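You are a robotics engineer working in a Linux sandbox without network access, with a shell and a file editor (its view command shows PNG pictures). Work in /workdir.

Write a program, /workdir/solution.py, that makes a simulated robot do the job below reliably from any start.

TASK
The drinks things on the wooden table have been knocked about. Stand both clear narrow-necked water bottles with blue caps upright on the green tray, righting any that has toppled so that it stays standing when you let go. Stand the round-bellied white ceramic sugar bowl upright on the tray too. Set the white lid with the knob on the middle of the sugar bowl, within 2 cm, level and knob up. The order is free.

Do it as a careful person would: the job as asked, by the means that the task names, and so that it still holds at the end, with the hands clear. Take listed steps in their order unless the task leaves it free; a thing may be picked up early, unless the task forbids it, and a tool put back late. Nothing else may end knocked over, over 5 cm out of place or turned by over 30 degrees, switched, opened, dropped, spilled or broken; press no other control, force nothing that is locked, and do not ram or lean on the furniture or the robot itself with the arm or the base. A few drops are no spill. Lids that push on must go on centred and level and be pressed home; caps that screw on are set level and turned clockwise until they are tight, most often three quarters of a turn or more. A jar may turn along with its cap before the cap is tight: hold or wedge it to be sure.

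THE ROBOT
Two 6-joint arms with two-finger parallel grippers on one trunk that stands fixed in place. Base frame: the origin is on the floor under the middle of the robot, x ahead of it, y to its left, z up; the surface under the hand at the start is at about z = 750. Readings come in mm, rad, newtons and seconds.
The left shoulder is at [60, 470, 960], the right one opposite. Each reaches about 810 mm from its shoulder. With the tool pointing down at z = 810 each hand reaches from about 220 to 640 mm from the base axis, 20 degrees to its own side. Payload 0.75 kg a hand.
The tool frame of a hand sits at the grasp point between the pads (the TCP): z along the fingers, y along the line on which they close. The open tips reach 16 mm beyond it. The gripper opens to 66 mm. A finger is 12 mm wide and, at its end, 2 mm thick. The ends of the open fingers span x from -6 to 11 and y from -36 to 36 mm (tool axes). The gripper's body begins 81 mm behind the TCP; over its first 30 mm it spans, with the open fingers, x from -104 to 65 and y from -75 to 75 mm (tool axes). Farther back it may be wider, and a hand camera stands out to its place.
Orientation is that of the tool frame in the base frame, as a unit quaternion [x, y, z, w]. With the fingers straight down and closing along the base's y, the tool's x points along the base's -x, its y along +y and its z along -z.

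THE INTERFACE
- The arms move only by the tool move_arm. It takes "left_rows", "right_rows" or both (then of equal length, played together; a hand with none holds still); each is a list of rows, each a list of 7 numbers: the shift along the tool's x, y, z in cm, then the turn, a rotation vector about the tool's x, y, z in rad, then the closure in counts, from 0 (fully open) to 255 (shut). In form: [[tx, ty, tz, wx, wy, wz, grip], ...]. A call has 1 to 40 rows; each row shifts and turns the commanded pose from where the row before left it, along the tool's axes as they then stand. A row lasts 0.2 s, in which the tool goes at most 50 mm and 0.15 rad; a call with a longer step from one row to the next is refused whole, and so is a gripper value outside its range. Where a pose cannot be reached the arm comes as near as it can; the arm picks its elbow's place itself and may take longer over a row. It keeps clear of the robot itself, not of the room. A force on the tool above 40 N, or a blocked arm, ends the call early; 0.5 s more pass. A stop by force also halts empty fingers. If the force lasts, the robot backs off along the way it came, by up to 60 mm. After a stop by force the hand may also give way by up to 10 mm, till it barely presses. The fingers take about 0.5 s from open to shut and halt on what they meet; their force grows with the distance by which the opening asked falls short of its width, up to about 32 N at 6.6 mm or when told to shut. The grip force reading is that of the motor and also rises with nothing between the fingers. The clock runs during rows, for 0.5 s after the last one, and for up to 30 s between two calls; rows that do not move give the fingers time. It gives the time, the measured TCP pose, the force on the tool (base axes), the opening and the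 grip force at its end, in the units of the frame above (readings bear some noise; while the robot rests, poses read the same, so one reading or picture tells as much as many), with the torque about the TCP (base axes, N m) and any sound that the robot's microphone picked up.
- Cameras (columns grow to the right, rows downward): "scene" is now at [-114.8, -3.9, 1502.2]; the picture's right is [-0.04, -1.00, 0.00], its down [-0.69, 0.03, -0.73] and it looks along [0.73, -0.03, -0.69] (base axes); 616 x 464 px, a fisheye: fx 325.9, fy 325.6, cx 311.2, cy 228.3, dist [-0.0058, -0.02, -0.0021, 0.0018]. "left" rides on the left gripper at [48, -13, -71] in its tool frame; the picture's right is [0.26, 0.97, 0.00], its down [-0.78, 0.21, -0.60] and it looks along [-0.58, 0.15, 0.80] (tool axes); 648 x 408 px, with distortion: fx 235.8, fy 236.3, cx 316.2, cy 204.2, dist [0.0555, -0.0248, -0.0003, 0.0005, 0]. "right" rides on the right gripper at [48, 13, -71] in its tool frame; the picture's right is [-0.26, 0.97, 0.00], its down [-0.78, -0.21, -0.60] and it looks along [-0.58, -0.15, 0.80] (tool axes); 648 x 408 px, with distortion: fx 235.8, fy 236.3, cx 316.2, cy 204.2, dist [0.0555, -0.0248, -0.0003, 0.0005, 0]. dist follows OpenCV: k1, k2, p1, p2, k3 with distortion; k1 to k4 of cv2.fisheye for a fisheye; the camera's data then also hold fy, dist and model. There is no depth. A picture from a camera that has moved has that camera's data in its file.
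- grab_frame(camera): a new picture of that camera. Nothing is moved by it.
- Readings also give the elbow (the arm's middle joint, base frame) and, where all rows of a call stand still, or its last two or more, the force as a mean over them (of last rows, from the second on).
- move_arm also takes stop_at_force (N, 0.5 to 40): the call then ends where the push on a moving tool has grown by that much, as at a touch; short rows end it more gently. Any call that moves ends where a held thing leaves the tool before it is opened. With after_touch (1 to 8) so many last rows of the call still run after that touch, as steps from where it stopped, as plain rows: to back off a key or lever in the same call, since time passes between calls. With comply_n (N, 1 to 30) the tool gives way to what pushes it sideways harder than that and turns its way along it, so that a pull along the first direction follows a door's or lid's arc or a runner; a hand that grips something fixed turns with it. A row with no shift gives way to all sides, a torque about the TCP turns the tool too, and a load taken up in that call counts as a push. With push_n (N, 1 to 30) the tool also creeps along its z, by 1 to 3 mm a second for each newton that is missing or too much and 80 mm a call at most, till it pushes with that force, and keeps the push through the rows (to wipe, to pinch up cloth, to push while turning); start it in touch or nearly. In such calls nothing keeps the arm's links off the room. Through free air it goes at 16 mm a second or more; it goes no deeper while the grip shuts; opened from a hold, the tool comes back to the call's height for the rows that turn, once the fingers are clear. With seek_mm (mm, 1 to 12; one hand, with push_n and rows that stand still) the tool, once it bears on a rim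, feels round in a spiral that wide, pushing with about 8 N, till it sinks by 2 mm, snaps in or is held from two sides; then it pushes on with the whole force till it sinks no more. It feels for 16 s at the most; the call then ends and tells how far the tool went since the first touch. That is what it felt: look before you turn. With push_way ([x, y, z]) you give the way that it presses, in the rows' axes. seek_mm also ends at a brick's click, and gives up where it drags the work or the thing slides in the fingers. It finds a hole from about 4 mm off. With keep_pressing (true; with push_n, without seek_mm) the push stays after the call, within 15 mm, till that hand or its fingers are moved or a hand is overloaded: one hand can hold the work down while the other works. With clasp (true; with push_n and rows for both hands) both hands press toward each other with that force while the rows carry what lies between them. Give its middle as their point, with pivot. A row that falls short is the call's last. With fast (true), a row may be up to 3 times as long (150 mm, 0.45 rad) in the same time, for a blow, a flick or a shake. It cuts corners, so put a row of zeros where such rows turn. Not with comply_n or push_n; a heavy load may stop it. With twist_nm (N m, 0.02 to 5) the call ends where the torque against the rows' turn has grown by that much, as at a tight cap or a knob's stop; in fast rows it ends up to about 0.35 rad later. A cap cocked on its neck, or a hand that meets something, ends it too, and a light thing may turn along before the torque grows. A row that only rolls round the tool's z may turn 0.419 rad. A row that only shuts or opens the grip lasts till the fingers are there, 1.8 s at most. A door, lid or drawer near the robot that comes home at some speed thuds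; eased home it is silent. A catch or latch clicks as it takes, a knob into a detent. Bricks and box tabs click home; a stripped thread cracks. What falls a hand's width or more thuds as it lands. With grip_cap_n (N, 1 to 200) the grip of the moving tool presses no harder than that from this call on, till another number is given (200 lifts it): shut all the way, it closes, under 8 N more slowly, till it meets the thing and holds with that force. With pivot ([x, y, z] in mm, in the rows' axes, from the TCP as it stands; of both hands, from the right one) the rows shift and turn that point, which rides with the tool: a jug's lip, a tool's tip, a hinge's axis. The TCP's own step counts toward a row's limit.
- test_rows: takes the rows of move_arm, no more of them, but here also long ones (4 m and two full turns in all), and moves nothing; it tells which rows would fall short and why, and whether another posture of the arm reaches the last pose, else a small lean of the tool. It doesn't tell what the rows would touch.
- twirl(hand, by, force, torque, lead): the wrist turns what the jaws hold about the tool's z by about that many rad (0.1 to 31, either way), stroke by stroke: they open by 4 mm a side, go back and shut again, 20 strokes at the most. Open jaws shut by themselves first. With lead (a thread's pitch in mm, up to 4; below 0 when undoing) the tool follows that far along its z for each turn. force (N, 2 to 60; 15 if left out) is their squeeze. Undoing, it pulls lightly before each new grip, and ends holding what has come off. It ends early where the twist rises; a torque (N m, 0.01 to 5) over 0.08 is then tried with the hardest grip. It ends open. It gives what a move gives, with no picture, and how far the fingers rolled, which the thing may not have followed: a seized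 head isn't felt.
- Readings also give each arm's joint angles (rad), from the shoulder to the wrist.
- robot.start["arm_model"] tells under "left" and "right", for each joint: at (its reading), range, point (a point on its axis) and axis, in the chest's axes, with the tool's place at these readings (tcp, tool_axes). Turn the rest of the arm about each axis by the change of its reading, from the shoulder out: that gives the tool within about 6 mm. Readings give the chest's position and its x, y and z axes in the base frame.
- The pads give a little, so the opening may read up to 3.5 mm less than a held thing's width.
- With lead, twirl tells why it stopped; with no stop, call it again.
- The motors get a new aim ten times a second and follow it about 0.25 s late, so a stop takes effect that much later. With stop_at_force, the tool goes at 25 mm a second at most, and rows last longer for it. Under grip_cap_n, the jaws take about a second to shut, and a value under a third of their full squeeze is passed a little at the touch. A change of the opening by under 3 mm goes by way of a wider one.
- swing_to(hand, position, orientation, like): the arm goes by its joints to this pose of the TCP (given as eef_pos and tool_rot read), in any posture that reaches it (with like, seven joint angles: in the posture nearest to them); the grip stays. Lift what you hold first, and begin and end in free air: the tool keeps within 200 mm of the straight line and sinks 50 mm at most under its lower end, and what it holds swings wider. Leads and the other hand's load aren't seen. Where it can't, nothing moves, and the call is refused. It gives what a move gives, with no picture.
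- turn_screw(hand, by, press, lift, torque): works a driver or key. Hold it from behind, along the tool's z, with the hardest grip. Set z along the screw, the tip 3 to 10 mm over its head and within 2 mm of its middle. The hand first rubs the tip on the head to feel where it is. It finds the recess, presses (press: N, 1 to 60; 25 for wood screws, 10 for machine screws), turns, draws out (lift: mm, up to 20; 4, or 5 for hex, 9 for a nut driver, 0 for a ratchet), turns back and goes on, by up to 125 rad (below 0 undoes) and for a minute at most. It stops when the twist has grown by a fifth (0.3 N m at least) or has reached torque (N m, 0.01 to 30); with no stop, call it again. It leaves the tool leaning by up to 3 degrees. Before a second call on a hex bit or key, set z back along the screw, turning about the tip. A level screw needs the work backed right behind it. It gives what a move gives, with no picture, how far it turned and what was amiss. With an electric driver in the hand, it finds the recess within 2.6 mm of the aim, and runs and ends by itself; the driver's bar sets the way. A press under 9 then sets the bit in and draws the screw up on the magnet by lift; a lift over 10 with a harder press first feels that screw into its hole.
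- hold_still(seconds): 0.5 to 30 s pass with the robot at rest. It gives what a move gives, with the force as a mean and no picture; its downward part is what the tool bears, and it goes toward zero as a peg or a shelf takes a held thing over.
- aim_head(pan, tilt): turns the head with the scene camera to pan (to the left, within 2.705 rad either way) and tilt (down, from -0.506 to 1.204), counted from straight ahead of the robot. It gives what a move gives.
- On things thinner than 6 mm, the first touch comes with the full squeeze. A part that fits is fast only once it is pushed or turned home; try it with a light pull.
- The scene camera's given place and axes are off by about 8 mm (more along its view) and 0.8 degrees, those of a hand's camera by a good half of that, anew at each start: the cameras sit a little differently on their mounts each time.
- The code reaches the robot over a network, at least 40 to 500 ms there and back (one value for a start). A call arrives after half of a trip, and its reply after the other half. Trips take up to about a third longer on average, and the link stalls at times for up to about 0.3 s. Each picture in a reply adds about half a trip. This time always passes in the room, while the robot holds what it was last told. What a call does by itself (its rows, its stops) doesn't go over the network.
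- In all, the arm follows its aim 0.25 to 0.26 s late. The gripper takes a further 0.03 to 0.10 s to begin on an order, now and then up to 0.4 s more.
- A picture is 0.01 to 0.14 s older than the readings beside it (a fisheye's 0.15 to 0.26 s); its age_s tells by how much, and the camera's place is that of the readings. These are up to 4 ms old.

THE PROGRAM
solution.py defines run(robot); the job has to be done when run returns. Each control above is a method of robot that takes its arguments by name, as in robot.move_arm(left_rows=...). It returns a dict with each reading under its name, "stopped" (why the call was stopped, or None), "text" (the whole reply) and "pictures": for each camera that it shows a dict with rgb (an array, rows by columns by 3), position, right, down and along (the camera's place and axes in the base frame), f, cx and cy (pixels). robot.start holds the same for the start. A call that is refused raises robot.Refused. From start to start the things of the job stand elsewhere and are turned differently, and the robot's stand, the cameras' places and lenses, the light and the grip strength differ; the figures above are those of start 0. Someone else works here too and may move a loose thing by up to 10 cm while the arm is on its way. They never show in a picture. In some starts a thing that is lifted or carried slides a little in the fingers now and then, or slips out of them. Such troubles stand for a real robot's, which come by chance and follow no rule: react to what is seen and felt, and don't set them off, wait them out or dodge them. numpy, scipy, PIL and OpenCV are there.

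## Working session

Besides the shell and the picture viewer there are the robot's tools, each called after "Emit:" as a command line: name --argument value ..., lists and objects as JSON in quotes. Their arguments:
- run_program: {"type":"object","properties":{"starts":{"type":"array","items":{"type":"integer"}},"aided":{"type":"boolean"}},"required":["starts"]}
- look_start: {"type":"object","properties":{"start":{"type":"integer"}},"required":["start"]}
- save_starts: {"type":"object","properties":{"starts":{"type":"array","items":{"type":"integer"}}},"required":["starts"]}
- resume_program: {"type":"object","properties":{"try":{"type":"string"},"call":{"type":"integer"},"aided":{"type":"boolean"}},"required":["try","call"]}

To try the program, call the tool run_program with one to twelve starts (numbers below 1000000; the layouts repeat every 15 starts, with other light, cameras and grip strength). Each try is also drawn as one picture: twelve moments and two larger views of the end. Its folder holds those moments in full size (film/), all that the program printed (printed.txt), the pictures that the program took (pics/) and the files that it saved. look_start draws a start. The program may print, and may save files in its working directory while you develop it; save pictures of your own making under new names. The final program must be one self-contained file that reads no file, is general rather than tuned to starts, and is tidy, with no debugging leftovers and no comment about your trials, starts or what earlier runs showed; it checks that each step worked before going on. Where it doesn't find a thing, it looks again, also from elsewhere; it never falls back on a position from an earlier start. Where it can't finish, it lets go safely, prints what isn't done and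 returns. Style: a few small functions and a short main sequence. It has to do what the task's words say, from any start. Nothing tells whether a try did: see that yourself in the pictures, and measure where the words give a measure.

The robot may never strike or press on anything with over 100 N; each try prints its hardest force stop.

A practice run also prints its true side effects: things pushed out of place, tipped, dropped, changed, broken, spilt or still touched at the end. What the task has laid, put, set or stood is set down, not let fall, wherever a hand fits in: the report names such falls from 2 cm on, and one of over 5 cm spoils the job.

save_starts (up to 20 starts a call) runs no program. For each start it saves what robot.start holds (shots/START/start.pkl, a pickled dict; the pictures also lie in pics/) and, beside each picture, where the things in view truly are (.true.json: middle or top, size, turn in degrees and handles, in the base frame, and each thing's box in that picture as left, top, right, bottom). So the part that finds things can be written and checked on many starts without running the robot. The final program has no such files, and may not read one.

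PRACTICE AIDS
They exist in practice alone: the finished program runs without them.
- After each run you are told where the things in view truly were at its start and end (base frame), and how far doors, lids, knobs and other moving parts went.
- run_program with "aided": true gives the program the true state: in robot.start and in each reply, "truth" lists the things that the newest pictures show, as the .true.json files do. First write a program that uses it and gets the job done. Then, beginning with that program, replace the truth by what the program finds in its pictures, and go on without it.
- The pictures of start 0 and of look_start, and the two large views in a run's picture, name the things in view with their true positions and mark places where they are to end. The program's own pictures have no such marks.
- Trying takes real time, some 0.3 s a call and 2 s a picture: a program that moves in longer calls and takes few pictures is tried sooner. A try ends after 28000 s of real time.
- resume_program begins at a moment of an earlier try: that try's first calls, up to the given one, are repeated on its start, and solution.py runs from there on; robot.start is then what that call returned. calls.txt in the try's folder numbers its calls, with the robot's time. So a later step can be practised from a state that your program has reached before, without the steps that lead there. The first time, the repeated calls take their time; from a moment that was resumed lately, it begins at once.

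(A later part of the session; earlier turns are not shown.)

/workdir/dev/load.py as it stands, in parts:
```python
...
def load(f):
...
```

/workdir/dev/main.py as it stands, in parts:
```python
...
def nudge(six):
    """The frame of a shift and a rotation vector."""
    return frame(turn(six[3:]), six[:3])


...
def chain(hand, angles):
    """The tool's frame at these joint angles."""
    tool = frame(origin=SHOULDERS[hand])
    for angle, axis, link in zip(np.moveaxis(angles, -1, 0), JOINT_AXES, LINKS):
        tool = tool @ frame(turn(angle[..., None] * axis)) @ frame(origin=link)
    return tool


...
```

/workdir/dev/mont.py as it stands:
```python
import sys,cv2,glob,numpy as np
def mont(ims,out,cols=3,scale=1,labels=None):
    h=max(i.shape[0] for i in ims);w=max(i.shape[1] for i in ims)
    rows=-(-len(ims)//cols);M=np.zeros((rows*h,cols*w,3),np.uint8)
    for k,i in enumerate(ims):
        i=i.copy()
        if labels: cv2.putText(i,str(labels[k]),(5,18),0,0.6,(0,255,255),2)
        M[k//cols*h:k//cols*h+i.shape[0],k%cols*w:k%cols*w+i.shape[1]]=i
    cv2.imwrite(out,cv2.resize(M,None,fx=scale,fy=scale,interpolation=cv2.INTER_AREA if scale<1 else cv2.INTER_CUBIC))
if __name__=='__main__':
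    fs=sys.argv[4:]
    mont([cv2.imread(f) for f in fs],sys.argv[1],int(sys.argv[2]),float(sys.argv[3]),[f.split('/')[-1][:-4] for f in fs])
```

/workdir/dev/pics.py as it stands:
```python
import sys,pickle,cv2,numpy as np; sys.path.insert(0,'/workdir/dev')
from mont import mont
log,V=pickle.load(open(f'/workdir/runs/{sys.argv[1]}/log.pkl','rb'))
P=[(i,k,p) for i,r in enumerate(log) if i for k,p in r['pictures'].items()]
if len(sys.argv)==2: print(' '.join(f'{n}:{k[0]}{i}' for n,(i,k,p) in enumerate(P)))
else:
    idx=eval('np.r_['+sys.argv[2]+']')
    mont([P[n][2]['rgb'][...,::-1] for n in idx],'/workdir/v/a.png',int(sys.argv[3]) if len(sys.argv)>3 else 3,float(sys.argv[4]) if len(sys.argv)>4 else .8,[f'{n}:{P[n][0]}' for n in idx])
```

```bash
cd /workdir; cat runs/008_start1/out.txt | cut -c1-170
```

```text
calib [[-1.3, -0.4, 1.0, 3.0, -1.7, -2.1], [-0.4, -0.1, 0.1, 1.7, 0.6, 0.6]] [99, 100, 97, 91, 94, 90, 99]
survey tray[578, 230, 750]0.81 bowl[306, 323, 750]0.75 lid[350, 98, 750]0.83 bottle[279, -176, 959]0.96 bottle[341, -152, 782]0.50
move bowl left pitch 0.52 side 1 to [510. 350. 754.]
  see bowl [ 1.3  2.9 -1.5] 0.87 err [-0.6 -0.3 -1.1]
  see bowl [0.2 0.3 0.6] 0.82 err [-0.1  0.8  1. ]
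  see bowl [-1.5  1.1  1.5] 0.90 err [ 0.2 -0.6 -0.3]
  gripped 5.4 err [-0.1  0.6  1. ]
  path: lift 22.0 length 207.0 cost 42.0
    in hand 5.4 [-3.6 -4.2 -2.4] F [-10.   4.   2.] D 237.0 [ 3.5  0.6 -7.1] [ 1.1 -0.2 -0. ] 0.56
  path: lift 22.0 length 163.0 cost 40.0
    in hand 5.3 [ 1.   0.  -2.6] F [-9.  2. -1.] D 254.0 [0.2 0.4 0.3] [-0.6 -0.5  0. ] 0.52
    in hand 5.3 [ 1.2 -0.6  0.7] F [-7.  4.  2.] D 271.0 [0.1 0.2 0.3] [-0.6 -0.3 -0. ] 0.51
    in hand 5.3 [-0.1 -0.1  1. ] F [-12.   2.   1.] D 299.0 [-0.3  0.5  0.6] [-0.4 -0.8 -0. ] 0.52
    in hand 5.3 [ 0.9 -0.4 -0.7] F [-13.   0.   0.] D 340.0 [-0.1  0.4  0.6] [-0.5 -0.6 -0. ] 0.52
    in hand 5.3 [-1.8 -1.3 -2. ] F [-14.   2.   2.] D 380.0 [0.1 0.2 0.4] [-0.6 -0.4 -0. ] 0.52
    down [-0.7 -1.3 -2.3 -2.4 -1.3  0.5  5.1  6.7 10.9] at -21.111876447252257 [ 0.3  3.7 10.9]
    released [-0.1  0.5  0.3]
survey tray[578, 230, 750]0.78 bowl[513, 349, 750]0.84 lid[350, 98, 750]0.83 bottle[279, -176, 959]0.96 bottle[341, -152, 782]0.52
move lid right pitch 0.49 side 0 to [290. 130. 750.]
  see lid [-3.5 -0.3 -0.2] 0.66 err [ 0.7 -0.1 -0.5]
  see lid [ 0.4 -0.2  0.5] 0.57 err [-0.5  0.1 -0.3]
  see lid None err [-0.1 -1.1  0.1]
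Trouble: the lid is not where it was
survey tray[577, 230, 750]0.79 bowl[513, 349, 750]0.85 lid[350, 98, 750]0.83 bottle[279, -175, 959]0.96 bottle[341, -152, 782]0.52
move lid left pitch 0.49 side 0 to [513. 349. 808.]
  see lid [-0.5  3.5 -0.8] 0.98 err [-0.4  0.5 -1.3]
  see lid [ 0.8 -0.3  1. ] 0.98 err [-0.8 -0.5 -1.4]
  see lid [-0.4  0.8 -0.2] 0.87 err [ 0.1  0.9 -0.3]
  gripped 18.3 err [ 0.9 -0.5 -0.2]
  path: lift 22.0 length 219.0 cost 42.0
    in hand 18.3 [-3.7  1.2  2.2] F [ 10. -12.  -8.] D 351.0 [ 0.1 -0.3  0.9] [-0.2  1.  -0. ] 0.90
    in hand 18.3 [0.8 0.8 0.7] F [ 10. -10.  -9.] D 329.0 [ 0.2 -0.3  0.9] [-0.2  1.  -0. ] 0.90
    in hand 18.3 [ 1.3 -0.1  0.1] F [-11.   7.   4.] D 330.0 [ 0.2 -0.4  0.8] [-0.4  1.1 -0. ] 0.85
    in hand 18.3 [-0.3 -1.4 -0.1] F [-9.  6.  4.] D 350.0 [ 0.4 -0.4  0.7] [-0.8  0.9 -0. ] 0.91
    in hand 18.3 [-0.7  1.   0.2] F [-12.   4.   2.] D 370.0 [ 0.5 -0.3  0.7] [-0.8  0.8 -0. ] 0.93
  lid in hand [ 0.5 -0.3  0.7] [-1.4  0.9 57. ] 0.75 bowl [510.4 348.2 752.4] 0.85
    down [-0.6  0.7  0.8  0.4  3.7  7.4 11.4] at -12.63755379951158 [ 0.8  3.8 11.4]
    released [-0.1  0.9  0.5]
survey tray[578, 230, 750]0.79 bowl[520, 349, 750]0.76 lid[520, 349, 808]0.00 bottle[279, -175, 959]0.96 bottle[341, -152, 782]0.51
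move bottle left pitch 1.05 side 0 to [580. 210. 754.]
  see bottle [ 1.9  4.8 -1.5] 0.94 err [-0.4  0.9 -0.9]
  see bottle [-0.6 -0.1 -0.6] 0.97 err [-0.8  1.1  0.4]
  see bottle [ 1.1 -0.9  0.1] 0.94 err [-1.2  0.1 -0.7]
  gripped 29.4 err [1.2 0.7 0.1]
  path: lift 64.0 length 527.0 cost 138.0
Trouble: the left arm stopped short: stopped in row 2 (left hand): the force on the tool passed its limit at 40 N (the readings are from after the stop); the commanded po
    down [ 0.   0.4 -0.9  0.5 -1.2 -0.3  3.4  7.7 12.3] at -19.74403790260169 [ 1.   3.6 12.3]
    released [-0.2 -0.4 -2. ]
survey tray[577, 230, 750]0.74 bowl[520, 349, 750]0.78 lid[520, 349, 808]0.00 bottle[275, -169, 959]0.96 bottle[341, -152, 782]0.42
move bottle left pitch 1.05 side 0 to [580. 210. 754.]
  see bottle [ 2.4  5.3 -1.9] 0.95 err [ 0.6 -0.3 -2.6]
  see bottle [-0.   0.1  0.3] 0.97 err [ 0.9 -0.9 -0.6]
  see bottle [ 1.2 -1.1 -0.3] 0.95 err [ 1.4 -1.  -1. ]
  gripped 29.5 err [-0.6 -0.1 -0.5]
  path: lift 64.0 length 512.0 cost 137.0
Trouble: the left arm stopped short: stopped in row 2 (left hand): the force on the tool passed its limit at 40 N (the readings are from after the stop); the commanded po
    down [ 0.  -3.4 -6.6 -4.6 -1.  -0.5  3.5  7.8 12.1] at -19.94433134538906 [ 0.2  2.  12.1]
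    released [-1.8  0.7  1. ]
  missing ['second bottle']
  missing ['second bottle']
survey tray[577, 230, 750]0.78 bowl[520, 349, 750]0.78 lid[520, 349, 808]0.00 bottle[271, -165, 959]0.96 bottle[340, -152, 782]0.72
move bottle left pitch 1.05 side 0 to [580. 210. 754.]
  see bottle [ 1.8  5.  -0.5] 0.95 err [-0.3  0.6 -1.1]
  see bottle [-0.1 -0.1 -1.2] 0.97 err [-0.1 -1.2 -2. ]
  see bottle [ 0.5 -1.  -0.8] 0.94 err [ 0.8 -0.3 -1.1]
  gripped 29.8 err [0.5 0.3 0.5]
  path: lift 64.0 length 519.0 cost 138.0
Trouble: the left arm stopped short: stopped in row 2 (left hand): the force on the tool passed its limit at 40 N (the readings are from after the stop); the commanded po
    down [ 0.  -7.4 -4.9  0.6 -6.  -1.5  1.   5.7] at -22.281647073157615 [-0.2  0.9  5.7]
    released [-0.2 -0.3 -0.4]
  missing ['second bottle']
survey tray[578, 229, 750]0.77 bowl[520, 349, 750]0.79 lid[520, 349, 808]0.00 bottle[265, -155, 959]0.97 bottle[339, -154, 782]0.54
move bottle left pitch 1.05 side 0 to [580. 210. 754.]
  see bottle [ 2.1  5.6 -1. ] 0.96 err [ 0.1  0.5 -0.4]
  see bottle [ 0.7 -0.8 -0.2] 0.97 err [ 0.2  0.3 -1.3]
  see bottle [ 0.4 -0.7 -0.5] 0.95 err [ 0.3 -0.7 -0.8]
  gripped 29.7 err [0.9 0.4 0.8]
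  path: lift 64.0 length 519.0 cost 143.0
    in hand 29.7 [-2.1  0.5 -6.1] F [-12.  19.  -9.] D 520.0 [-0.2  0.3 -1.3] [-1.5  1.8 -0. ] 0.97
    in hand 29.7 [-0.  -1.1 -3.7] F [-8.  9. -3.] D 507.0 [-1.4  0.4 -1.2] [ 0.3  2.  -0. ] 0.98
Trouble: the left arm stopped short: stopped in row 13 (left hand): the force on the tool passed its limit at 40 N (the readings are from after the stop); the commanded p
    down [ 0.  -3.5 -3.9 -0.3  3.8  8.1] at -11.923235147806167 [-1.8  1.   8.1]
    released [-0.1  0.1 -0.2]
survey tray[577, 228, 750]0.76 bowl[520, 349, 750]0.78 lid[520, 349, 808]0.00 bottle[499, -18, 959]0.93 bottle[341, -153, 782]0.65
move bottle left pitch 1.05 side 0 to [580. 210. 754.]
  see bottle [-0.4  3.3 -0.6] 0.96 err [-0.3  0.5 -0.8]
  see bottle [ 1.2  0.2 -0.2] 0.97 err [ 0.3  0.6 -0.5]
  see bottle [ 0.1 -0.5 -1.2] 0.92 err [-1.3  0.2 -0.7]
  gripped 29.5 err [-0.6  0.2  0.5]
  path: lift 22.0 length 241.0 cost 44.0
    in hand 29.5 [-3.9 -1.5  1.6] F [ 18. -18.  -9.] D 493.0 [-0.2 -0.4  0.3] [ 0.   1.6 -0. ] 0.98
    in hand 29.4 [2.7 0.8 0.8] F [ 18. -18.  -9.] D 496.0 [-1.1 -0.1  0.4] [-1.3  3.9 -0.2] 0.97
  path: lift 22.0 length 232.0 cost 42.0
    in hand 29.5 [-0.6 -2.4 -5. ] F [ 16. -16.  -8.] D 479.0 [ 1.5 -0.2  0.1] [-1.5  1.4 -0.1] 0.98
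    in hand 29.5 [-1.1 -0.   2.4] F [ 18. -15.  -8.] D 462.0 [0.7 0.4 0.2] [-1.2  1.  -0.1] 0.98
    in hand 29.5 [-0.3 -0.6  0.9] F [ 17. -13.  -7.] D 446.0 [0.9 0.3 0.1] [-0.9  1.3 -0. ] 0.99
    in hand 29.5 [ 0.2 -0.9 -1.5] F [ 19. -13.  -8.] D 442.0 [1.2 0.2 0. ] [-1.3  1.  -0. ] 0.97
    in hand 29.5 [0.6 0.4 0.7] F [ 20. -10. -10.] D 438.0 [1.  0.5 0.1] [-1.4  0.8 -0. ] 0.99
    down [ 0.7 -5.3 -5.4 -0.8  0.7  4.6] at -15.408472132201268 [1.3 1.7 4.6]
    released [0.9 0.2 0.3]
  missing ['tray']
survey tray[575, 228, 750]0.76 bowl[520, 349, 750]0.77 lid[520, 349, 808]0.00 bottle[582, 211, 959]0.94 bottle[341, -153, 782]0.65
move bottle right pitch 0.25 side 0 to [490.  90. 754.]
  see bottle [-0.4  2.8  1.3] 0.97 err [ 0.3 -0.6  0.6]
  see bottle [-0.3  0.5  1.5] 0.72 err [0.2 1.1 0.1]
  see bottle [-0.4 -0.3 -1.1] 0.86 err [-1.1  0.5  0.7]
  gripped 29.4 err [ 0.5  0.  -1.1]
  path: lift 22.0 length 261.0 cost 45.0
    in hand 29.4 [ 0.5 -3.2  0.2] F [ 4.  6. -9.] D 374.0 [-1.3  1.5  2.6] [-2.3 -0.8  4. ] 0.91
  path: lift 22.0 length 227.0 cost 40.0
    in hand 29.3 [-1.3 -0.2 -3. ] F [ -2.  -2. -10.] D 397.0 [-1.3  0.4  0.9] [-0.4 -0.6 -0.8] 0.97
    in hand 29.4 [ 0.3 -2.4 -5.3] F [-10. -13.   0.] D 425.0 [-1.9 -0.   0.6] [-0.2 -0.2  0.1] 0.88
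    in hand 28.8 [-2.1 -0.7 -3.7] F [-13. -14.  -2.] D 457.0 [ 5.   0.5 -1.2] [-5.9 -3.6  2.9] 0.98
  path: lift 22.0 length 99.0 cost 33.0
    in hand 29.3 [-0.3 -0.1 -2.4] F [ -0.  -2. -15.] D 479.0 [-1.2 -0.5  0.6] [-1.8  0.4  1. ] 0.97
    in hand 29.3 [-2.  -0.4 -0.5] F [-13. -16.  -4.] D 493.0 [-1.4 -1.   0.5] [-2.6  0.4  1. ] 0.95
    in hand 29.3 [-0.1  0.6  2.8] F [ -9. -13.  -2.] D 507.0 [-0.9  0.   0.6] [-2.8  0.6  0.7] 0.97
    in hand 29.3 [-0.7 -1.  -0.1] F [-13. -19.  -4.] D 519.0 [-2.1 -1.4  0.3] [-3.7 -0.2  0.4] 0.97
    in hand 28.9 [ 0.2  0.4 -1.8] F [-16. -20.  -5.] D 532.0 [-2.6 -1.8 -0. ] [-4.  -0.9 -0.1] 0.97
  path: lift 0.0 length 4.0 cost 0.0
    in hand 28.9 [ 3.  -1.3 -6.2] F [-14. -18.  -5.] D 530.0 [-0.1  0.2  0.4] [-1.5 -0.3 -0.1] 0.99
    in hand 28.9 [-3.9  0.3  0.5] F [-13. -17.  -4.] D 532.0 [-0.   0.3  0.6] [-1.8 -0.6 -0.1] 0.99
    in hand 28.9 [0.  0.6 0.4] F [-17. -21.  -5.] D 534.0 [-0.1  0.2  0.5] [-1.6 -0.1 -0.1] 0.99
    in hand 28.8 [-1.3 -0.6 -1.2] F [-15. -23.  -5.] D 535.0 [-1.2 -0.7  0.2] [-1.6  0.1 -0.1] 1.00
    in hand 28.8 [-0.3 -0.7 -1.9] F [-16. -20.  -4.] D 537.0 [-0.5 -0.3  0.4] [-1.   0.1 -0. ] 0.99
    down [-0.4  3.7  3.5  2.1  3.8  4.2  9.  13.4] at -14.61506746131272 [-0.4  2.5 13.4]
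    released [-0.6  0.6 -0.1]
  missing ['tray']
  missing ['tray']
  missing ['tray']
  missing ['tray']
  missing ['tray']
  missing ['tray']
survey bowl[520, 349, 750]0.75 lid[520, 349, 808]0.00 bottle[582, 211, 959]0.95 bottle[499, 91, 959]0.89
Traceback (most recent call last):
  File "solution.py", line 1006, in run
    try: _run(Rec())
         ~~~~^^^^^^^
  File "solution.py", line 980, in run
    if not undone(scene):
           ~~~~~~^^^^^^^
  File "solution.py", line 958, in undone
    things = [scene.bowl] if scene.bowl and not scene.on_tray(scene.bowl) else []
                                                ~~~~~~~~~~~~~^^^^^^^^^^^^
  File "solution.py", line 656, in on_tray
    return thing.upright and self.inset(thing.at) > 55
                             ~~~~~~~~~~^^^^^^^^^^
  File "solution.py", line 653, in inset
    return (TRAY_HALF - abs((places - self.tray.at) @ self.tray.pose[:3, :2])).min(-1)
                                      ^^^^^^^^^^^^
AttributeError: 'NoneType' object has no attribute 'at'
```

```bash
cd /workdir; cat runs/008_start3/out.txt | cut -c1-170 | tail -n +30
```

```text
    released [-2.1 -0.7 -0.7]
survey tray[677, 160, 750]0.74 bowl[555, 199, 750]0.84 lid[555, 199, 808]0.00 bottle[237, -334, 960]0.96 bottle[340, -205, 782]0.75
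move bottle right pitch 0.8 side 0 to [300.  90. 750.]
  see bottle [-0.8 -3.1 -2.5] 0.97 err [-0.3 -0.3 -0.9]
  see bottle [-0.3  1.5  0.3] 0.96 err [ 0.5 -0.2 -1.4]
  see bottle [ 0.2 -0.2  1. ] 0.97 err [-0.   0.1  0.9]
  gripped 29.6 err [ 0.4 -0.1 -1.4]
  path: lift 64.0 length 441.0 cost 133.0
    in hand 29.6 [ 2.8  0.5 -1.3] F [ -8. -10.  -6.] D 222.0 [0.7 0.4 0.7] [-1.8 -1.2 -0. ] 0.99
    in hand 29.7 [-1.5  0.5  0.1] F [ -5. -14.  -8.] D 284.0 [0.6 0.4 0.7] [-0.5 -1.7  0. ] 0.99
    in hand 29.6 [ 1.4  0.5 -2.5] F [0. 1. 4.] D 351.0 [0.5 0.3 0.6] [ 0.4 -2.  -0. ] 0.99
    in hand 29.6 [-0.2 -1.7 -2.4] F [ -7. -17.  -9.] D 446.0 [0.5 0.1 0.8] [-0.3 -2.1  0. ] 0.99
    in hand 29.6 [-1.8 -2.3 -5.1] F [ -8. -20.  -7.] D 489.0 [0.6 0.4 0.6] [ 0.2 -2.3 -0. ] 0.99
    down [ 0.2 -0.7 -0.6 -1.1  1.7  5.9  9.7] at -14.33931466197896 [0.1 2.5 9.7]
    released [-1.1  0.  -1.2]
survey tray[677, 159, 750]0.70 bowl[555, 199, 750]0.85 lid[555, 199, 808]0.00 bottle[298, 97, 960]0.95 bottle[340, -205, 782]0.74
move bottle left pitch 1.05 side 0 to [700. 230. 754.]
  see bottle [-5.4  1.  -3.7] 0.96 err [-0.1  0.2 -0.5]
Trouble: the left arm stopped short: out of reach
survey tray[677, 160, 750]0.69 bowl[555, 199, 750]0.85 lid[555, 199, 808]0.00 bottle[298, 97, 960]0.95 bottle[340, -205, 782]0.75
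move bottle left pitch 1.05 side 0 to [700. 240. 754.]
  see bottle [-4.7  0.7 -4. ] 0.95 err [0.3 0.8 0.2]
Trouble: the left arm stopped short: out of reach
survey tray[677, 160, 750]0.70 bowl[555, 199, 750]0.84 lid[555, 199, 808]0.00 bottle[298, 97, 960]0.94 bottle[340, -205, 782]0.74
move bottle left pitch 1.05 side 0 to [700. 240. 754.]
  see bottle [-3.8  1.7 -3. ] 0.96 err [ 0.  -0.1 -1.4]
  see bottle [0.5 2.2 1.6] 0.93 err [ 0.8 -1.3 -1.4]
  see bottle [ 0.8 -0.8 -0.3] 0.91 err [-0.1  0.7 -0.1]
  gripped 29.1 err [-0.1  0.4 -0.2]
  path: lift 22.0 length 493.0 cost 62.0
    in hand 29.1 [-2.1  0.3 -7.2] F [-9. 13. -5.] D 371.0 [-1.4  4.3  0.1] [-0.4  0.6  0. ] 0.82
  path: lift 22.0 length 363.0 cost 54.0
    in hand 29.1 [ 1.7 -1.6 -0.1] F [-14.  13.  -7.] D 423.0 [0.1 0.3 0. ] [-0.2 -0.2 -0. ] 0.84
    in hand 29.1 [-1.2  1.4 -2.1] F [-17.  14.  -6.] D 467.0 [ 1.7 -4.1  0.1] [-0.3  1.9 -0.1] 0.88
  path: lift 4.0 length 220.0 cost 18.0
    in hand 29.1 [-1.9  1.1  0.3] F [-17.   9.  -4.] D 485.0 [ 0.4  0.1 -0. ] [-0.2 -0.2  0. ] 0.99
    in hand 29.1 [ 1.3 -2.3 -3.4] F [-22.   8.  -6.] D 508.0 [ 0.6  0.3 -0.1] [ 0.2 -0.4  0. ] 0.98
    in hand 29.1 [ 0.4  1.8 -2.4] F [-24.   9.  -6.] D 521.0 [0.2 1.  0.1] [-1.2  0.4 -0. ] 0.99
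    in hand 29.1 [0.3 0.  1. ] F [-25.  10.  -7.] D 524.0 [0.1 1.  0.1] [-1.   0.3 -0. ] 0.99
    in hand 29.1 [ 0.5 -0.1 -1.1] F [-21.   6.  -5.] D 527.0 [-0.1  1.2  0. ] [-0.8  0.4 -0. ] 0.99
    down [-0.6  1.9  0.3  2.   3.1  5.3  8.2 12.8] at -15.165235630387201 [ 0.6  1.8 12.8]
    released [0.1 0.6 0.5]
survey tray[677, 160, 750]0.71 bowl[555, 199, 750]0.83 lid[555, 199, 808]0.00 bottle[707, 240, 960]0.97 bottle[340, -205, 782]0.74
move bottle right pitch 0.25 side 0 to [570.  50. 754.]
  see bottle [0.2 2.4 2.3] 0.97 err [ 0.6 -0.8  0.1]
  see bottle [-0.  -0.7 -2.6] 0.89 err [ 0.  -0.4 -0.6]
  see bottle [-0.8  1.3  3.1] 0.68 err [ 0.4  1.2 -0.2]
  gripped 29.5 err [-0.2 -1.5 -0.1]
  path: lift 22.0 length 321.0 cost 47.0
    in hand 29.6 [-0.7 -2.5 -1.7] F [-9. -8.  4.] D 349.0 [ 2.  -1.5 -3.5] [-2.9 -0.1  7.8] 0.98
  path: lift 22.0 length 289.0 cost 42.0
    in hand 29.5 [ 0.  -1.8 -2.6] F [-12. -12.   1.] D 426.0 [-2.1  1.7 -1.1] [ 2.  -0.4 -4.8] 0.95
  path: lift 22.0 length 214.0 cost 38.0
    in hand 29.1 [ 0.6 -1.7 -5.7] F [-14. -14.  -1.] D 462.0 [-1.  -1.1  3. ] [-3.1 -0.3  3.8] 1.00
  path: lift 22.0 length 160.0 cost 36.0
    in hand 29.1 [ 1.  -1.  -2.7] F [-17. -14.  -1.] D 497.0 [-3.6 -0.7  0.4] [-4.  -2.3  1.8] 0.94
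  path: lift 22.0 length 240.0 cost 69.0
    in hand 29.1 [-1.3 -2.5 -2.1] F [17. 18. -8.] D 462.0 [-1.8 -0.1  0.6] [-5.3 -0.1  2.2] 0.93
  path: lift 22.0 length 402.0 cost 103.0
    in hand 29.1 [0.  0.4 2. ] F [15. 15. -8.] D 410.0 [0.1 0.5 0.7] [-3.  -1.2  0.5] 0.96
    in hand 29.0 [ 2.  -1.2  3.4] F [13. 14. -7.] D 357.0 [0.4 0.1 0.9] [-4.4 -2.1  0.4] 0.98
Trouble: the bottle keeps sliding
    down [ 3.4  2.   1.3  2.2  1.6  2.9  7.3 11.3] at -16.745239613198805 [-0.7  2.8 11.3]
    released [-0.6 -0.3 -0.5]
survey tray[677, 159, 750]0.72 bowl[555, 199, 750]0.83 lid[555, 199, 808]0.00 bottle[379, -60, 959]0.98 bottle[707, 240, 959]0.96
move bottle left pitch 1.05 side 0 to [570.  60. 754.]
  see bottle [-2.   1.5  0.5] 0.93 err [0.5 1.3 0.6]
  see bottle [-0.1  1.5 -0.8] 0.96 err [ 0.1  0.  -0. ]
  see bottle [ 0.7 -2.  -0.2] 0.89 err [-0.5  0.8  1. ]
  gripped 29.5 err [ 1.   0.4 -0.1]
  path: lift 22.0 length 231.0 cost 44.0
    in hand 29.5 [-1.3 -0.6 -0.7] F [ 13. -19.  -9.] D 452.0 [0.3 0.7 0.6] [-0.6  0.5 -0. ] 0.98
    in hand 29.5 [-2.3 -0.8 -1.2] F [ 14. -19.  -9.] D 446.0 [0.2 0.9 0.5] [-0.4  0.   0. ] 0.97
    in hand 29.5 [ 1.5  0.7 -6.4] F [-15.  15.  -6.] D 459.0 [-0.2 -0.1  0.6] [-0.6  0.6 -0. ] 0.95
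    in hand 29.5 [-2.  -0.7 -2.1] F [-16.  14.  -6.] D 480.0 [-1.  -0.6  0.7] [-0.8  0.6 -0. ] 0.93
    in hand 29.5 [ 0.5 -0.9 -4.2] F [-19.  15.  -6.] D 500.0 [0.8 0.  0.4] [-0.1 -0.2  0. ] 0.91
    down [ 1.   0.1 -0.8 -0.5  0.5  4.5  8.  11.8] at -16.23329169249189 [ 0.   1.5 11.8]
    released [-0.5  0.5  0.9]
survey tray[678, 160, 750]0.70 bowl[555, 199, 750]0.85 lid[555, 199, 808]0.00 bottle[707, 240, 959]0.97 bottle[583, 57, 959]0.93
```

```bash
cd /workdir; cat > dev/torq.py <<'E'
import sys,pickle; sys.path.insert(0,'/workdir/dev')
from main import *
from scipy.optimize import least_squares
np.set_printoptions(precision=2,suppress=True,linewidth=200)
def jac(h,q):
    T=chain(h,q);J=[]
    for d in np.eye(6)*1e-5:
        U=chain(h,q+d);J.append(np.r_[(U[:3,3]-T[:3,3])/1e-2,Rotation.from_matrix(U[:3,:3]@T[:3,:3].T).as_rotvec()/1e-5])
    return np.array(J).T
def table(run,h):
    log,V=pickle.load(open(f'/workdir/runs/{run}/log.pkl','rb'));m=-1 if h=='left' else 1
    Q=lambda r:np.delete(r[h+'_joint angles'],2)*[m,1,1,m,1,m]
    T=chain(h,Q(log[0]));pq=Q(log[0]);pc=pq;out=[]
    for i,r in enumerate(log[1:],1):
        rows=r['call'][1].get(h+'_rows')
        if not rows: continue
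        for w in rows: T=T@nudge(np.r_[np.array(w[:3])*10,w[3:6]])
        q=Q(r)
        if r['stopped']: T=chain(h,q)
        def f(x):
            D=np.linalg.inv(T)@chain(h,x);return np.r_[D[:3,3],300*Rotation.from_matrix(D[:3,:3]).as_rotvec()]
        c=least_squares(f,q).x
        W=np.r_[r[h+'_wrist_force'],r[h+'_torque']]
        out.append(dict(i=i,n=len(rows),q=q,c=c,dq=q-pq,dc=c-pc,W=W,tau=jac(h,q).T@W,op=r[h+'_opening'],stop=r['stopped'],text=r['text'],rows=rows));pq,pc=q,c
    return out
if __name__=='__main__':
    O=table(sys.argv[1],sys.argv[2]);a,b=int(sys.argv[3]),int(sys.argv[4])
    E=np.degrees([o['q']-o['c'] for o in O]);Tq=np.array([o['tau'] for o in O])
    for j in range(6): p=np.polyfit(E[:,j],Tq[:,j],1);print(j,'Nm/deg',p,np.std(Tq[:,j]-np.polyval(p,E[:,j])).round(2))
    print('stops',[o['i'] for o in O if o['stop']])
    k=[0,1,2,4]
    for o in O:
        if a<=o['i']<=b: print(o['i'],o['n'],'dc',np.degrees(o['dc'])[k],'dq',np.degrees(o['dq'])[k],'q-c',np.degrees(o['q']-o['c'])[k],'tau',o['tau'][k],'F',o['W'][:3].round(),o['op'],'STOP' if o['stop'] else '')
E
python dev/torq.py 008_start1 left 0 0
```

```text
0 Nm/deg [ 0.03 -0.07] 0.58
1 Nm/deg [1.93 0.17] 1.82
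2 Nm/deg [ 2.07 -0.32] 2.66
3 Nm/deg [ 0.01 -0.02] 0.12
4 Nm/deg [0.53 0.13] 1.41
5 Nm/deg [ 0. -0.] 0.07
stops [189, 244, 298, 348]
```

```bash
cd /workdir; python dev/torq.py 008_start1 left 183 191 | tail -n +8;  python dev/torq.py 008_start1 left 238 245 | tail -n +8; python dev/torq.py 008_start1 left 338 350 | tail -n +8; python - <<'E'
import sys; sys.path.insert(0,'/workdir/dev')
from torq import *
O=table('008_start1','left')
for o in O:
    if o['i'] in (189,348): print(o['text'][:900]); print(np.array(o['rows'])[:14,:6]*[10,10,10,57,57,57])
E
```

```text
184 2 dc [ 0.13  0.24 -0.27  0.21] dq [ 0.    0.11  0.   -0.11] q-c [-0.03  0.31  0.52  0.43] tau [-0.65 -0.65  3.37  1.96] F [-7. 16.  2.] 66.1 
185 2 dc [ 0.19 -0.   -0.27 -0.  ] dq [ 0.11  0.11 -0.23 -0.11] q-c [-0.11  0.43  0.55  0.32] tau [-0.6  -0.33  3.91  2.1 ] F [-8. 18.  1.] 66.1 
186 1 dc [-0.  0. -0.  0.] dq [ 0.    0.   -0.11 -0.06] q-c [-0.11  0.43  0.44  0.26] tau [ 0.42 -0.91  3.12  1.83] F [-6. 17.  2.] 29.4 
187 9 dc [ 0.   -4.44 -7.08 11.62] dq [ 0.    0.   -6.7  11.69] q-c [-0.11  4.87  0.82  0.33] tau [ 0.87 10.84  5.65  1.44] F [  4.  -6. -16.] 29.4 
188 2 dc [-0.26 -1.15 -0.3  -0.  ] dq [-0.11 -0.11 -0.97  0.69] q-c [0.03 5.9  0.14 1.01] tau [ 1.12 10.71  1.6  -0.7 ] F [ 11. -26. -14.] 29.4 
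189 2 dc [-0.08  5.9   0.66  1.3 ] dq [-0.11  0.    0.52  0.29] q-c [0. 0. 0. 0.] tau [-0.85  3.59  6.51  3.2 ] F [-8. 20. -6.] 29.4 STOP
190 3 dc [ 0.07  0.61  0.71 -0.78] dq [ 0.    0.29  0.46 -1.2 ] q-c [-0.07 -0.33 -0.25 -0.42] tau [-0.03 -0.36 -0.42  0.01] F [ 0. -1.  1.] 29.4 
191 2 dc [ 0.3   0.23  0.39 -0.61] dq [ 0.4   0.4   0.23 -0.46] q-c [ 0.03 -0.15 -0.41 -0.26] tau [ 0.05 -0.83 -0.96 -0.24] F [ 1. -2.  2.] 29.4 
238 2 dc [-0. -0.  0. -0.] dq [0. 0. 0. 0.] q-c [ 0.29  1.63 -0.64 -0.71] tau [ 0.26  3.64  0.32 -0.2 ] F [ 4. -9. -6.] 65.8 
240 3 dc [ 0.07  2.72 -1.29  0.17] dq [-0.11  0.4  -0.92  0.  ] q-c [ 0.11 -0.69 -0.27 -0.88] tau [-0.1  -0.32  3.87  1.72] F [-7. 19.  0.] 65.8 
241 2 dc [0.   0.   0.83 0.  ] dq [0.   0.   0.34 0.  ] q-c [ 0.11 -0.69 -0.75 -0.88] tau [-0.34 -3.89 -3.18 -1.05] F [ 1. -3.  6.] 65.8 
242 1 dc [ 0. -0.  0. -0.] dq [ 0.    0.    0.   -0.11] q-c [ 0.11 -0.69 -0.75 -0.99] tau [-0.76 -2.41 -0.67 -0.22] F [-3.  4.  3.] 29.5 
243 9 dc [ 0.   -6.37 -6.43 10.01] dq [ 0.   -0.4  -4.7  10.08] q-c [ 0.11  5.28  0.98 -0.92] tau [-0.21 14.85  4.59  0.29] F [  8. -24. -22.] 29.4 
244 2 dc [ 0.11  5.17 -0.23 -0.41] dq [ 0.   -0.11 -1.2   0.52] q-c [0. 0. 0. 0.] tau [-0.22  1.55  1.67  0.55] F [-2.  3. -3.] 29.4 STOP
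245 2 dc [-0.16  0.64  0.68 -0.76] dq [-0.11  0.57  0.17 -0.23] q-c [ 0.04 -0.06 -0.51  0.54] tau [ 0.71 -0.54 -0.6  -0.1 ] F [ 2. -1.  1.] 29.4 
338 2 dc [ 0.  -2.2 -0.  -0.4] dq [ 0.11  0.    0.   -0.29] q-c [ 0.1   1.44  0.66 -0.5 ] tau [0.49 3.56 0.99 0.09] F [ 3. -5. -6.] 65.8 
339 2 dc [ 0.   -0.18  0.   -0.  ] dq [ 0.    0.   -0.11  0.06] q-c [ 0.1   1.61  0.54 -0.45] tau [-0.74  4.51  0.69  0.32] F [  3. -11.  -6.] 65.8 
340 2 dc [-0.17 -0.18  0.48  0.  ] dq [ 0.   -0.17  0.11 -0.06] q-c [ 0.27  1.62  0.18 -0.5 ] tau [ 0.63  2.66 -2.86 -1.37] F [  8. -20.  -4.] 65.8 
341 1 dc [-0. -0.  0. -0.] dq [0. 0. 0. 0.] q-c [ 0.27  1.62  0.18 -0.5 ] tau [ 0.86 -0.29 -3.85 -1.83] F [  7. -15.   0.] 29.7 
342 9 dc [ 0.   -5.03 -7.79 12.63] dq [-0.23 -3.84 -6.7  12.78] q-c [ 0.04  2.8   1.27 -0.35] tau [ 0.48 10.13  6.42  1.98] F [  2.  -2. -16.] 29.7 
343 2 dc [ 0.   -1.15 -0.73 -0.  ] dq [ 0.   -1.2  -0.57  0.23] q-c [ 0.04  2.75  1.42 -0.12] tau [1.27 9.3  5.43 1.9 ] F [  4.  -5. -13.] 29.7 
344 10 dc [ 9.03  4.67 -2.07  0.68] dq [ 9.    1.72 -2.41  1.09] q-c [ 0.01 -0.2   1.08  0.29] tau [-1.12  3.74  7.22  3.48] F [-12.  19.  -9.] 29.7 
346 15 dc [ 9.16  4.13  4.79 -8.59] dq [ 9.22  4.3   4.7  -8.59] q-c [ 0.07 -0.04  0.98  0.28] tau [-0.47  1.8   3.82  1.79] F [-8.  9. -3.] 29.7 
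348 17 dc [ 6.26 -0.27  0.07  2.86] dq [ 6.19 -0.23 -0.92  2.58] q-c [0. 0. 0. 0.] tau [0.13 2.45 4.1  1.68] F [-8.  9. -4.] 29.7 STOP
349 3 dc [-0.38  0.67  0.64 -0.78] dq [-0.4   0.52  0.4  -0.57] q-c [-0.02 -0.15 -0.23  0.21] tau [ 1.18 -0.79 -0.82 -0.14] F [ 3. -0.  2.] 29.7 
350 2 dc [ 0.3   0.28  0.32 -0.6 ] dq [ 0.    0.29  0.23 -0.23] q-c [-0.32 -0.15 -0.33  0.58] tau [-0.56 -0.6  -0.35  0.11] F [-0. -1.  2.] 29.7 
clock: 398.4
left_eef_pos: [291.0, -169.4, 980.5]
left_tool_rot: [0.507, 0.733, -0.266, 0.367]
left_wrist_force: [-8.4, 19.6, -6.4]
left_torque: [-0.3, -0.18, -0.01]
left_opening: 29.4
left_grasp_force: 24.2
left_joint angles: [1.222, 0.637, 0.0, 1.161, 0.017, 0.403, 0.0]
left_elbow: [137.5, 257.5, 1167.5]
right_eef_pos: [296.5, -473.8, 1133.0]
right_tool_rot: [-0.017, 0.994, -0.003, 0.106]
right_wrist_force: [0.6, -0.1, 1.1]
right_torque: [0.01, -0.01, 0.0]
right_opening: 65.9
right_grasp_force: 0.1
right_joint angles: [-0.017, -0.513, 0.0, 1.822, 0.0, 1.62, -0.051]
right_elbow: [-31.2, -466.8, 1252.1]
left joints allow a turn about the tool's z of: [2.967, -2.967]
chest position: [0.0, 0.1, 960.1]
chest axes: [[1.0, 0.0, 0.0], [0.0, 1.0, 0.0], [0.0, 0.0, 1.0]]
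head pan, tilt: [0.0, 0.948]
stops so far: 1, the hardest at 40 N
stopped in row 2 (left hand): the force on the tool passed it
[[-4.35 -0.16 -6.32 -0.01 -0.6   0.  ]
 [ 0.    0.    0.    0.    0.    0.  ]]
clock: 702.1
left_eef_pos: [517.2, -10.3, 973.2]
left_tool_rot: [0.343, 0.812, -0.199, 0.428]
left_wrist_force: [-8.1, 8.7, -4.5]
left_torque: [-0.32, -0.21, 0.04]
left_opening: 29.7
left_grasp_force: 23.6
left_joint angles: [0.801, 0.572, 0.0, 1.321, 0.11, 0.267, -0.091]
left_elbow: [207.3, 317.4, 1179.4]
right_eef_pos: [299.9, -476.6, 1128.0]
right_tool_rot: [-0.004, 0.994, -0.005, 0.105]
right_wrist_force: [3.0, 0.4, 5.0]
right_torque: [0.06, 0.33, 0.01]
right_opening: 65.9
right_grasp_force: 0.0
right_joint angles: [-0.026, -0.504, 0.0, 1.833, -0.003, 1.604, -0.035]
right_elbow: [-32.4, -466.9, 1253.2]
left joints allow a turn about the tool's z of: [2.967, -3.142]
chest position: [0.1, 0.1, 960.1]
chest axes: [[1.0, 0.0, -0.0001], [0.0, 1.0, 0.0], [0.0001, 0.0, 1.0]]
head pan, tilt: [0.0, 0.948]
stops so far: 4, the hardest at 40 N
stopped in row 13 (left hand): the force on the too
[[ -5.05  13.19  -0.72  -0.98  -0.99  -0.17]
 [ -0.42  13.15   0.35  -0.96   0.01  -0.57]
 [-15.72   3.89  -9.6   -0.25  -0.93  -0.16]
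 [-15.61   3.88  -9.83  -0.26  -0.93  -0.16]
 [-15.5    3.86 -10.07  -0.26  -0.93  -0.15]
 [ 13.55   6.84   9.26  -0.5    1.4   -0.28]
 [ 13.55   6.86   9.26  -0.5    1.4   -0.3 ]
 [ -6.19   4.25  -7.11  -0.33  -0.68  -0.18]
 [ -6.13   4.23  -7.12  -0.33  -0.68  -0.18]
 [ -6.07   4.21  -7.12  -0.33  -0.68  -0.17]
 [  1.01   6.52  -1.92  -0.51  -0.01  -0.27]
 [  1.03   6.5   -1.93  -0.51  -0.01  -0.27]
 [  1.02   6.48  -1.92  -0.51  -0.01  -0.27]
 [  1.03   6.46  -1.93  -0.51  -0.01  -0.27]]
```

```bash
cd /workdir; grep -n "move bottle right" -A22 runs/008_start9/out.txt | cut -c1-150; python dev/pics.py 008_start3; python - <<'E'
import sys; sys.path.insert(0,'/workdir/dev')
from torq import *
log,V=pickle.load(open('/workdir/runs/008_start3/log.pkl','rb'))
for i,r in enumerate(log):
    k=[k for k in r if 'out of reach' in k]
    if k: print(i,k,r[k[0]],r['left_joint angles'], [x['left_joint angles'] for x in log[i-3:i] if 'left_joint angles' in x])
E
```

```text
58:move bottle right pitch 0.25 side 0 to [300. -10. 750.]
59-  see bottle [-0.5  2.1 -1.9] 0.98 err [-0.5  0.4 -0.7]
60-  see bottle [-0.4 -0.7 -4.8] 0.86 err [ 0.5 -0.2 -1.1]
61-  see bottle [-0.9  2.6  5.5] 0.86 err [ 0.3  0.9 -0.6]
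62-  gripped 29.5 err [-0.5 -0.3  0.2]
63-  path: lift 16.0 length 143.0 cost 27.0
64-    in hand 29.4 [-0.3 -0.3  1.7] F [ 11.  13. -11.] D 402.0 [-0.7  1.3  0.3] [-2.6 -1.2  1.2] 0.95
65-    in hand 29.4 [-0.2 -2.  -3.7] F [12. 13. -9.] D 395.0 [ 4.4  0.4 -3.9] [-7.  -2.9  8.1] 0.99
66-  path: lift 0.0 length 95.0 cost 5.0
67-    in hand 29.4 [-1.5  0.1 -0.7] F [12. 15. -9.] D 380.0 [-9.1 -4.8  0.3] [-3.4 -2.3  1.5] 0.84
68-  path: lift 0.0 length 28.0 cost 1.0
69-    in hand 29.5 [ 0.3 -0.4  0.2] F [ 9. 15. -9.] D 379.0 [-1.9  0.4  1.8] [-1.5  0.1  0.9] 0.90
70-    in hand 29.5 [-0.1 -0.1  0.9] F [ 9. 14. -9.] D 377.0 [-2.5 -0.5  1.4] [-1.5 -1.2  0.4] 0.82
71-    in hand 29.5 [-0.5 -0.4  0.6] F [10. 16. -7.] D 373.0 [-2.4 -1.1  0.8] [-0.  -1.  -0.1] 0.78
72-    in hand 29.4 [-1.   0.   0.3] F [10. 17. -7.] D 369.0 [-1.3 -3.8  0.6] [-1.  -2.8 -0.1] 0.71
73-  path: lift 0.0 length 5.0 cost 0.0
74-    in hand 29.5 [-0.1 -1.1 -4.5] F [-4. -7. -1.] D 370.0 [0.1 0.9 0.4] [-0.8 -2.8 -0.2] 0.70
75-    in hand 29.5 [ 1.5 -0.5 -0.5] F [ -7. -12.  -3.] D 371.0 [ 0.4 -0.3 -0.7] [ 3.5 -1.8 -0.6] 0.74
76-  path: lift 0.0 length 7.0 cost 0.0
77-    in hand 29.5 [-1.  -0.2 -0.6] F [ -8. -14.  -5.] D 371.0 [-1.3  4.3  1. ] [-1.5 -0.8  0.1] 0.91
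78-  path: lift 0.0 length 8.0 cost 0.0
79-    in hand 29.5 [-0.  -0.1 -0.4] F [-1. -3. -1.] D 371.0 [ 0.9 -0.7  0.3] [-0.8 -1.3 -0. ] 0.93
80-    in hand 29.5 [-0.5  0.  -1.3] F [ -6. -10.  -3.] D 372.0 [-0.7  1.2  0.6] [-0.2 -1.  -0. ] 0.94
0:s8 1:l11 2:l15 3:l21 4:r27 5:r31 6:r37 7:s42 8:l50 9:l52 10:l54 11:l61 12:l63 13:l65 14:l67 15:l69 16:l79 17:l84 18:s91 19:l97 20:l100 21:l103 22:l117 23:l119 24:l121 25:l123 26:l125 27:l128 28:l138 29:l143 30:s150 31:r156 32:r159 33:r161 34:r167 35:r169 36:r171 37:r173 38:r175 39:r184 40:r189 41:s196 42:l202 43:s210 44:l219 45:s227 46:l233 47:l243 48:l246 49:l255 50:l259 51:l261 52:l264 53:l266 54:l268 55:l270 56:l272 57:l283 58:l288 59:s295 60:r302 61:r309 62:r313 63:r320 64:r323 65:r326 66:r330 67:r333 68:r336 69:r338 70:s357 71:l363 72:l366 73:l369 74:l376 75:l378 76:l380 77:l382 78:l384 79:l394 80:l399 81:s406
203 ['left hand out of reach, approached as far as the arm can'] row 1 (row 1: the arm can't take that pose from this posture; short by 7.0 mm and 0.0 rad) [1.009, -0.405, 0.0, 2.492, -0.405, 0.017, 0.37] [[1.023, -0.415, 0.0, 2.482, -0.342, 0.044, 0.309], [1.009, -0.405, 0.0, 2.492, -0.398, 0.017, 0.363]]
220 ['left hand out of reach, approached as far as the arm can'] row 1 (row 1: the arm can't take that pose from this posture; short by 5.0 mm and 0.0 rad) [1.009, -0.405, 0.0, 2.489, -0.38, 0.021, 0.349] [[1.009, -0.405, 0.0, 2.487, -0.358, 0.021, 0.325], [1.009, -0.405, 0.0, 2.489, -0.37, 0.021, 0.339]]
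```

View /workdir/runs/008_start3/film.png

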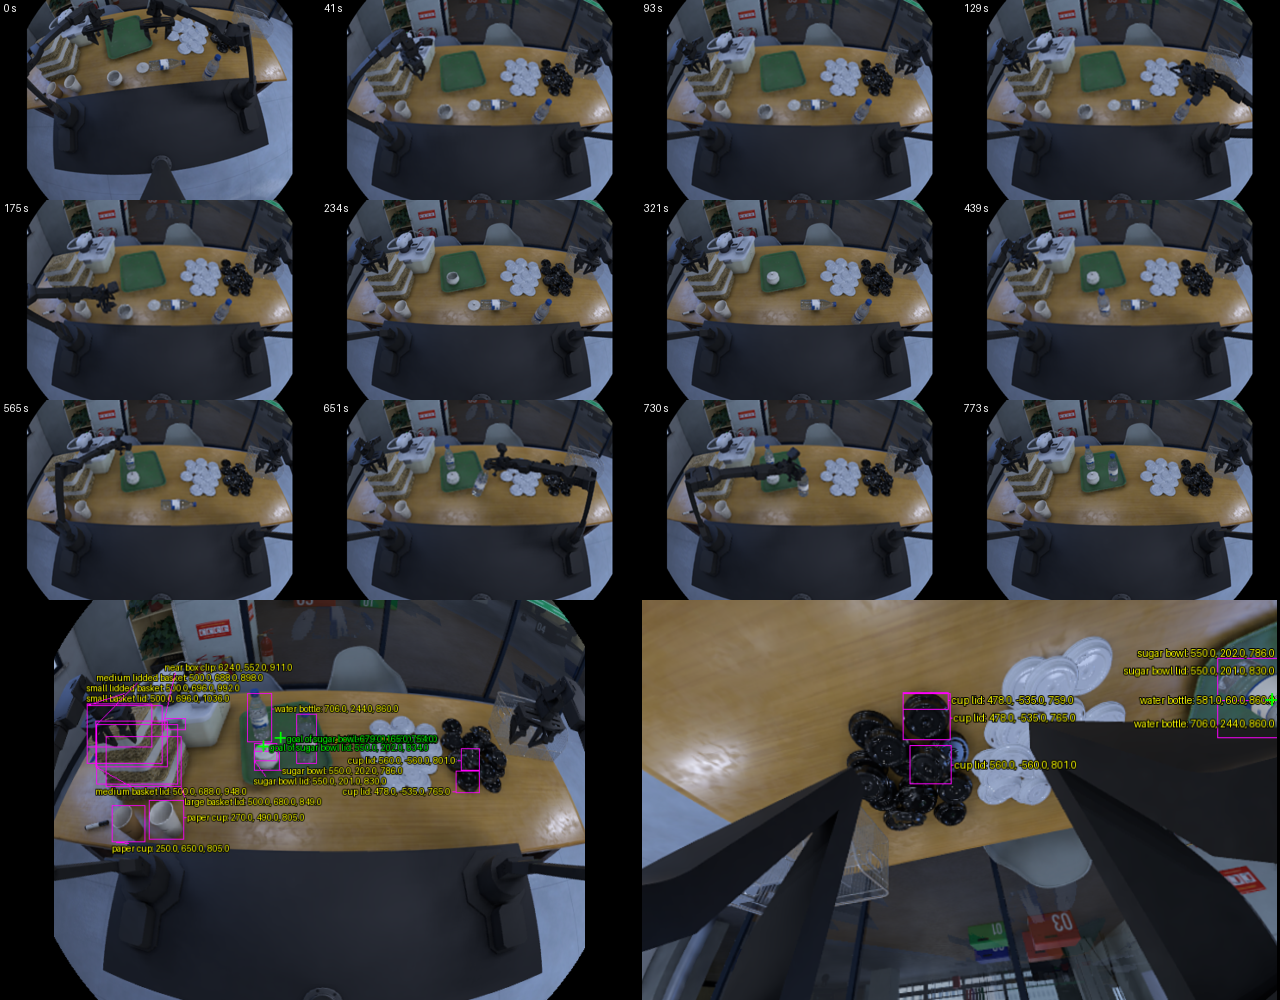

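```bash
cd /workdir; python dev/pics.py 008_start3 60:69 3 .75
```

```text
(no output)
```

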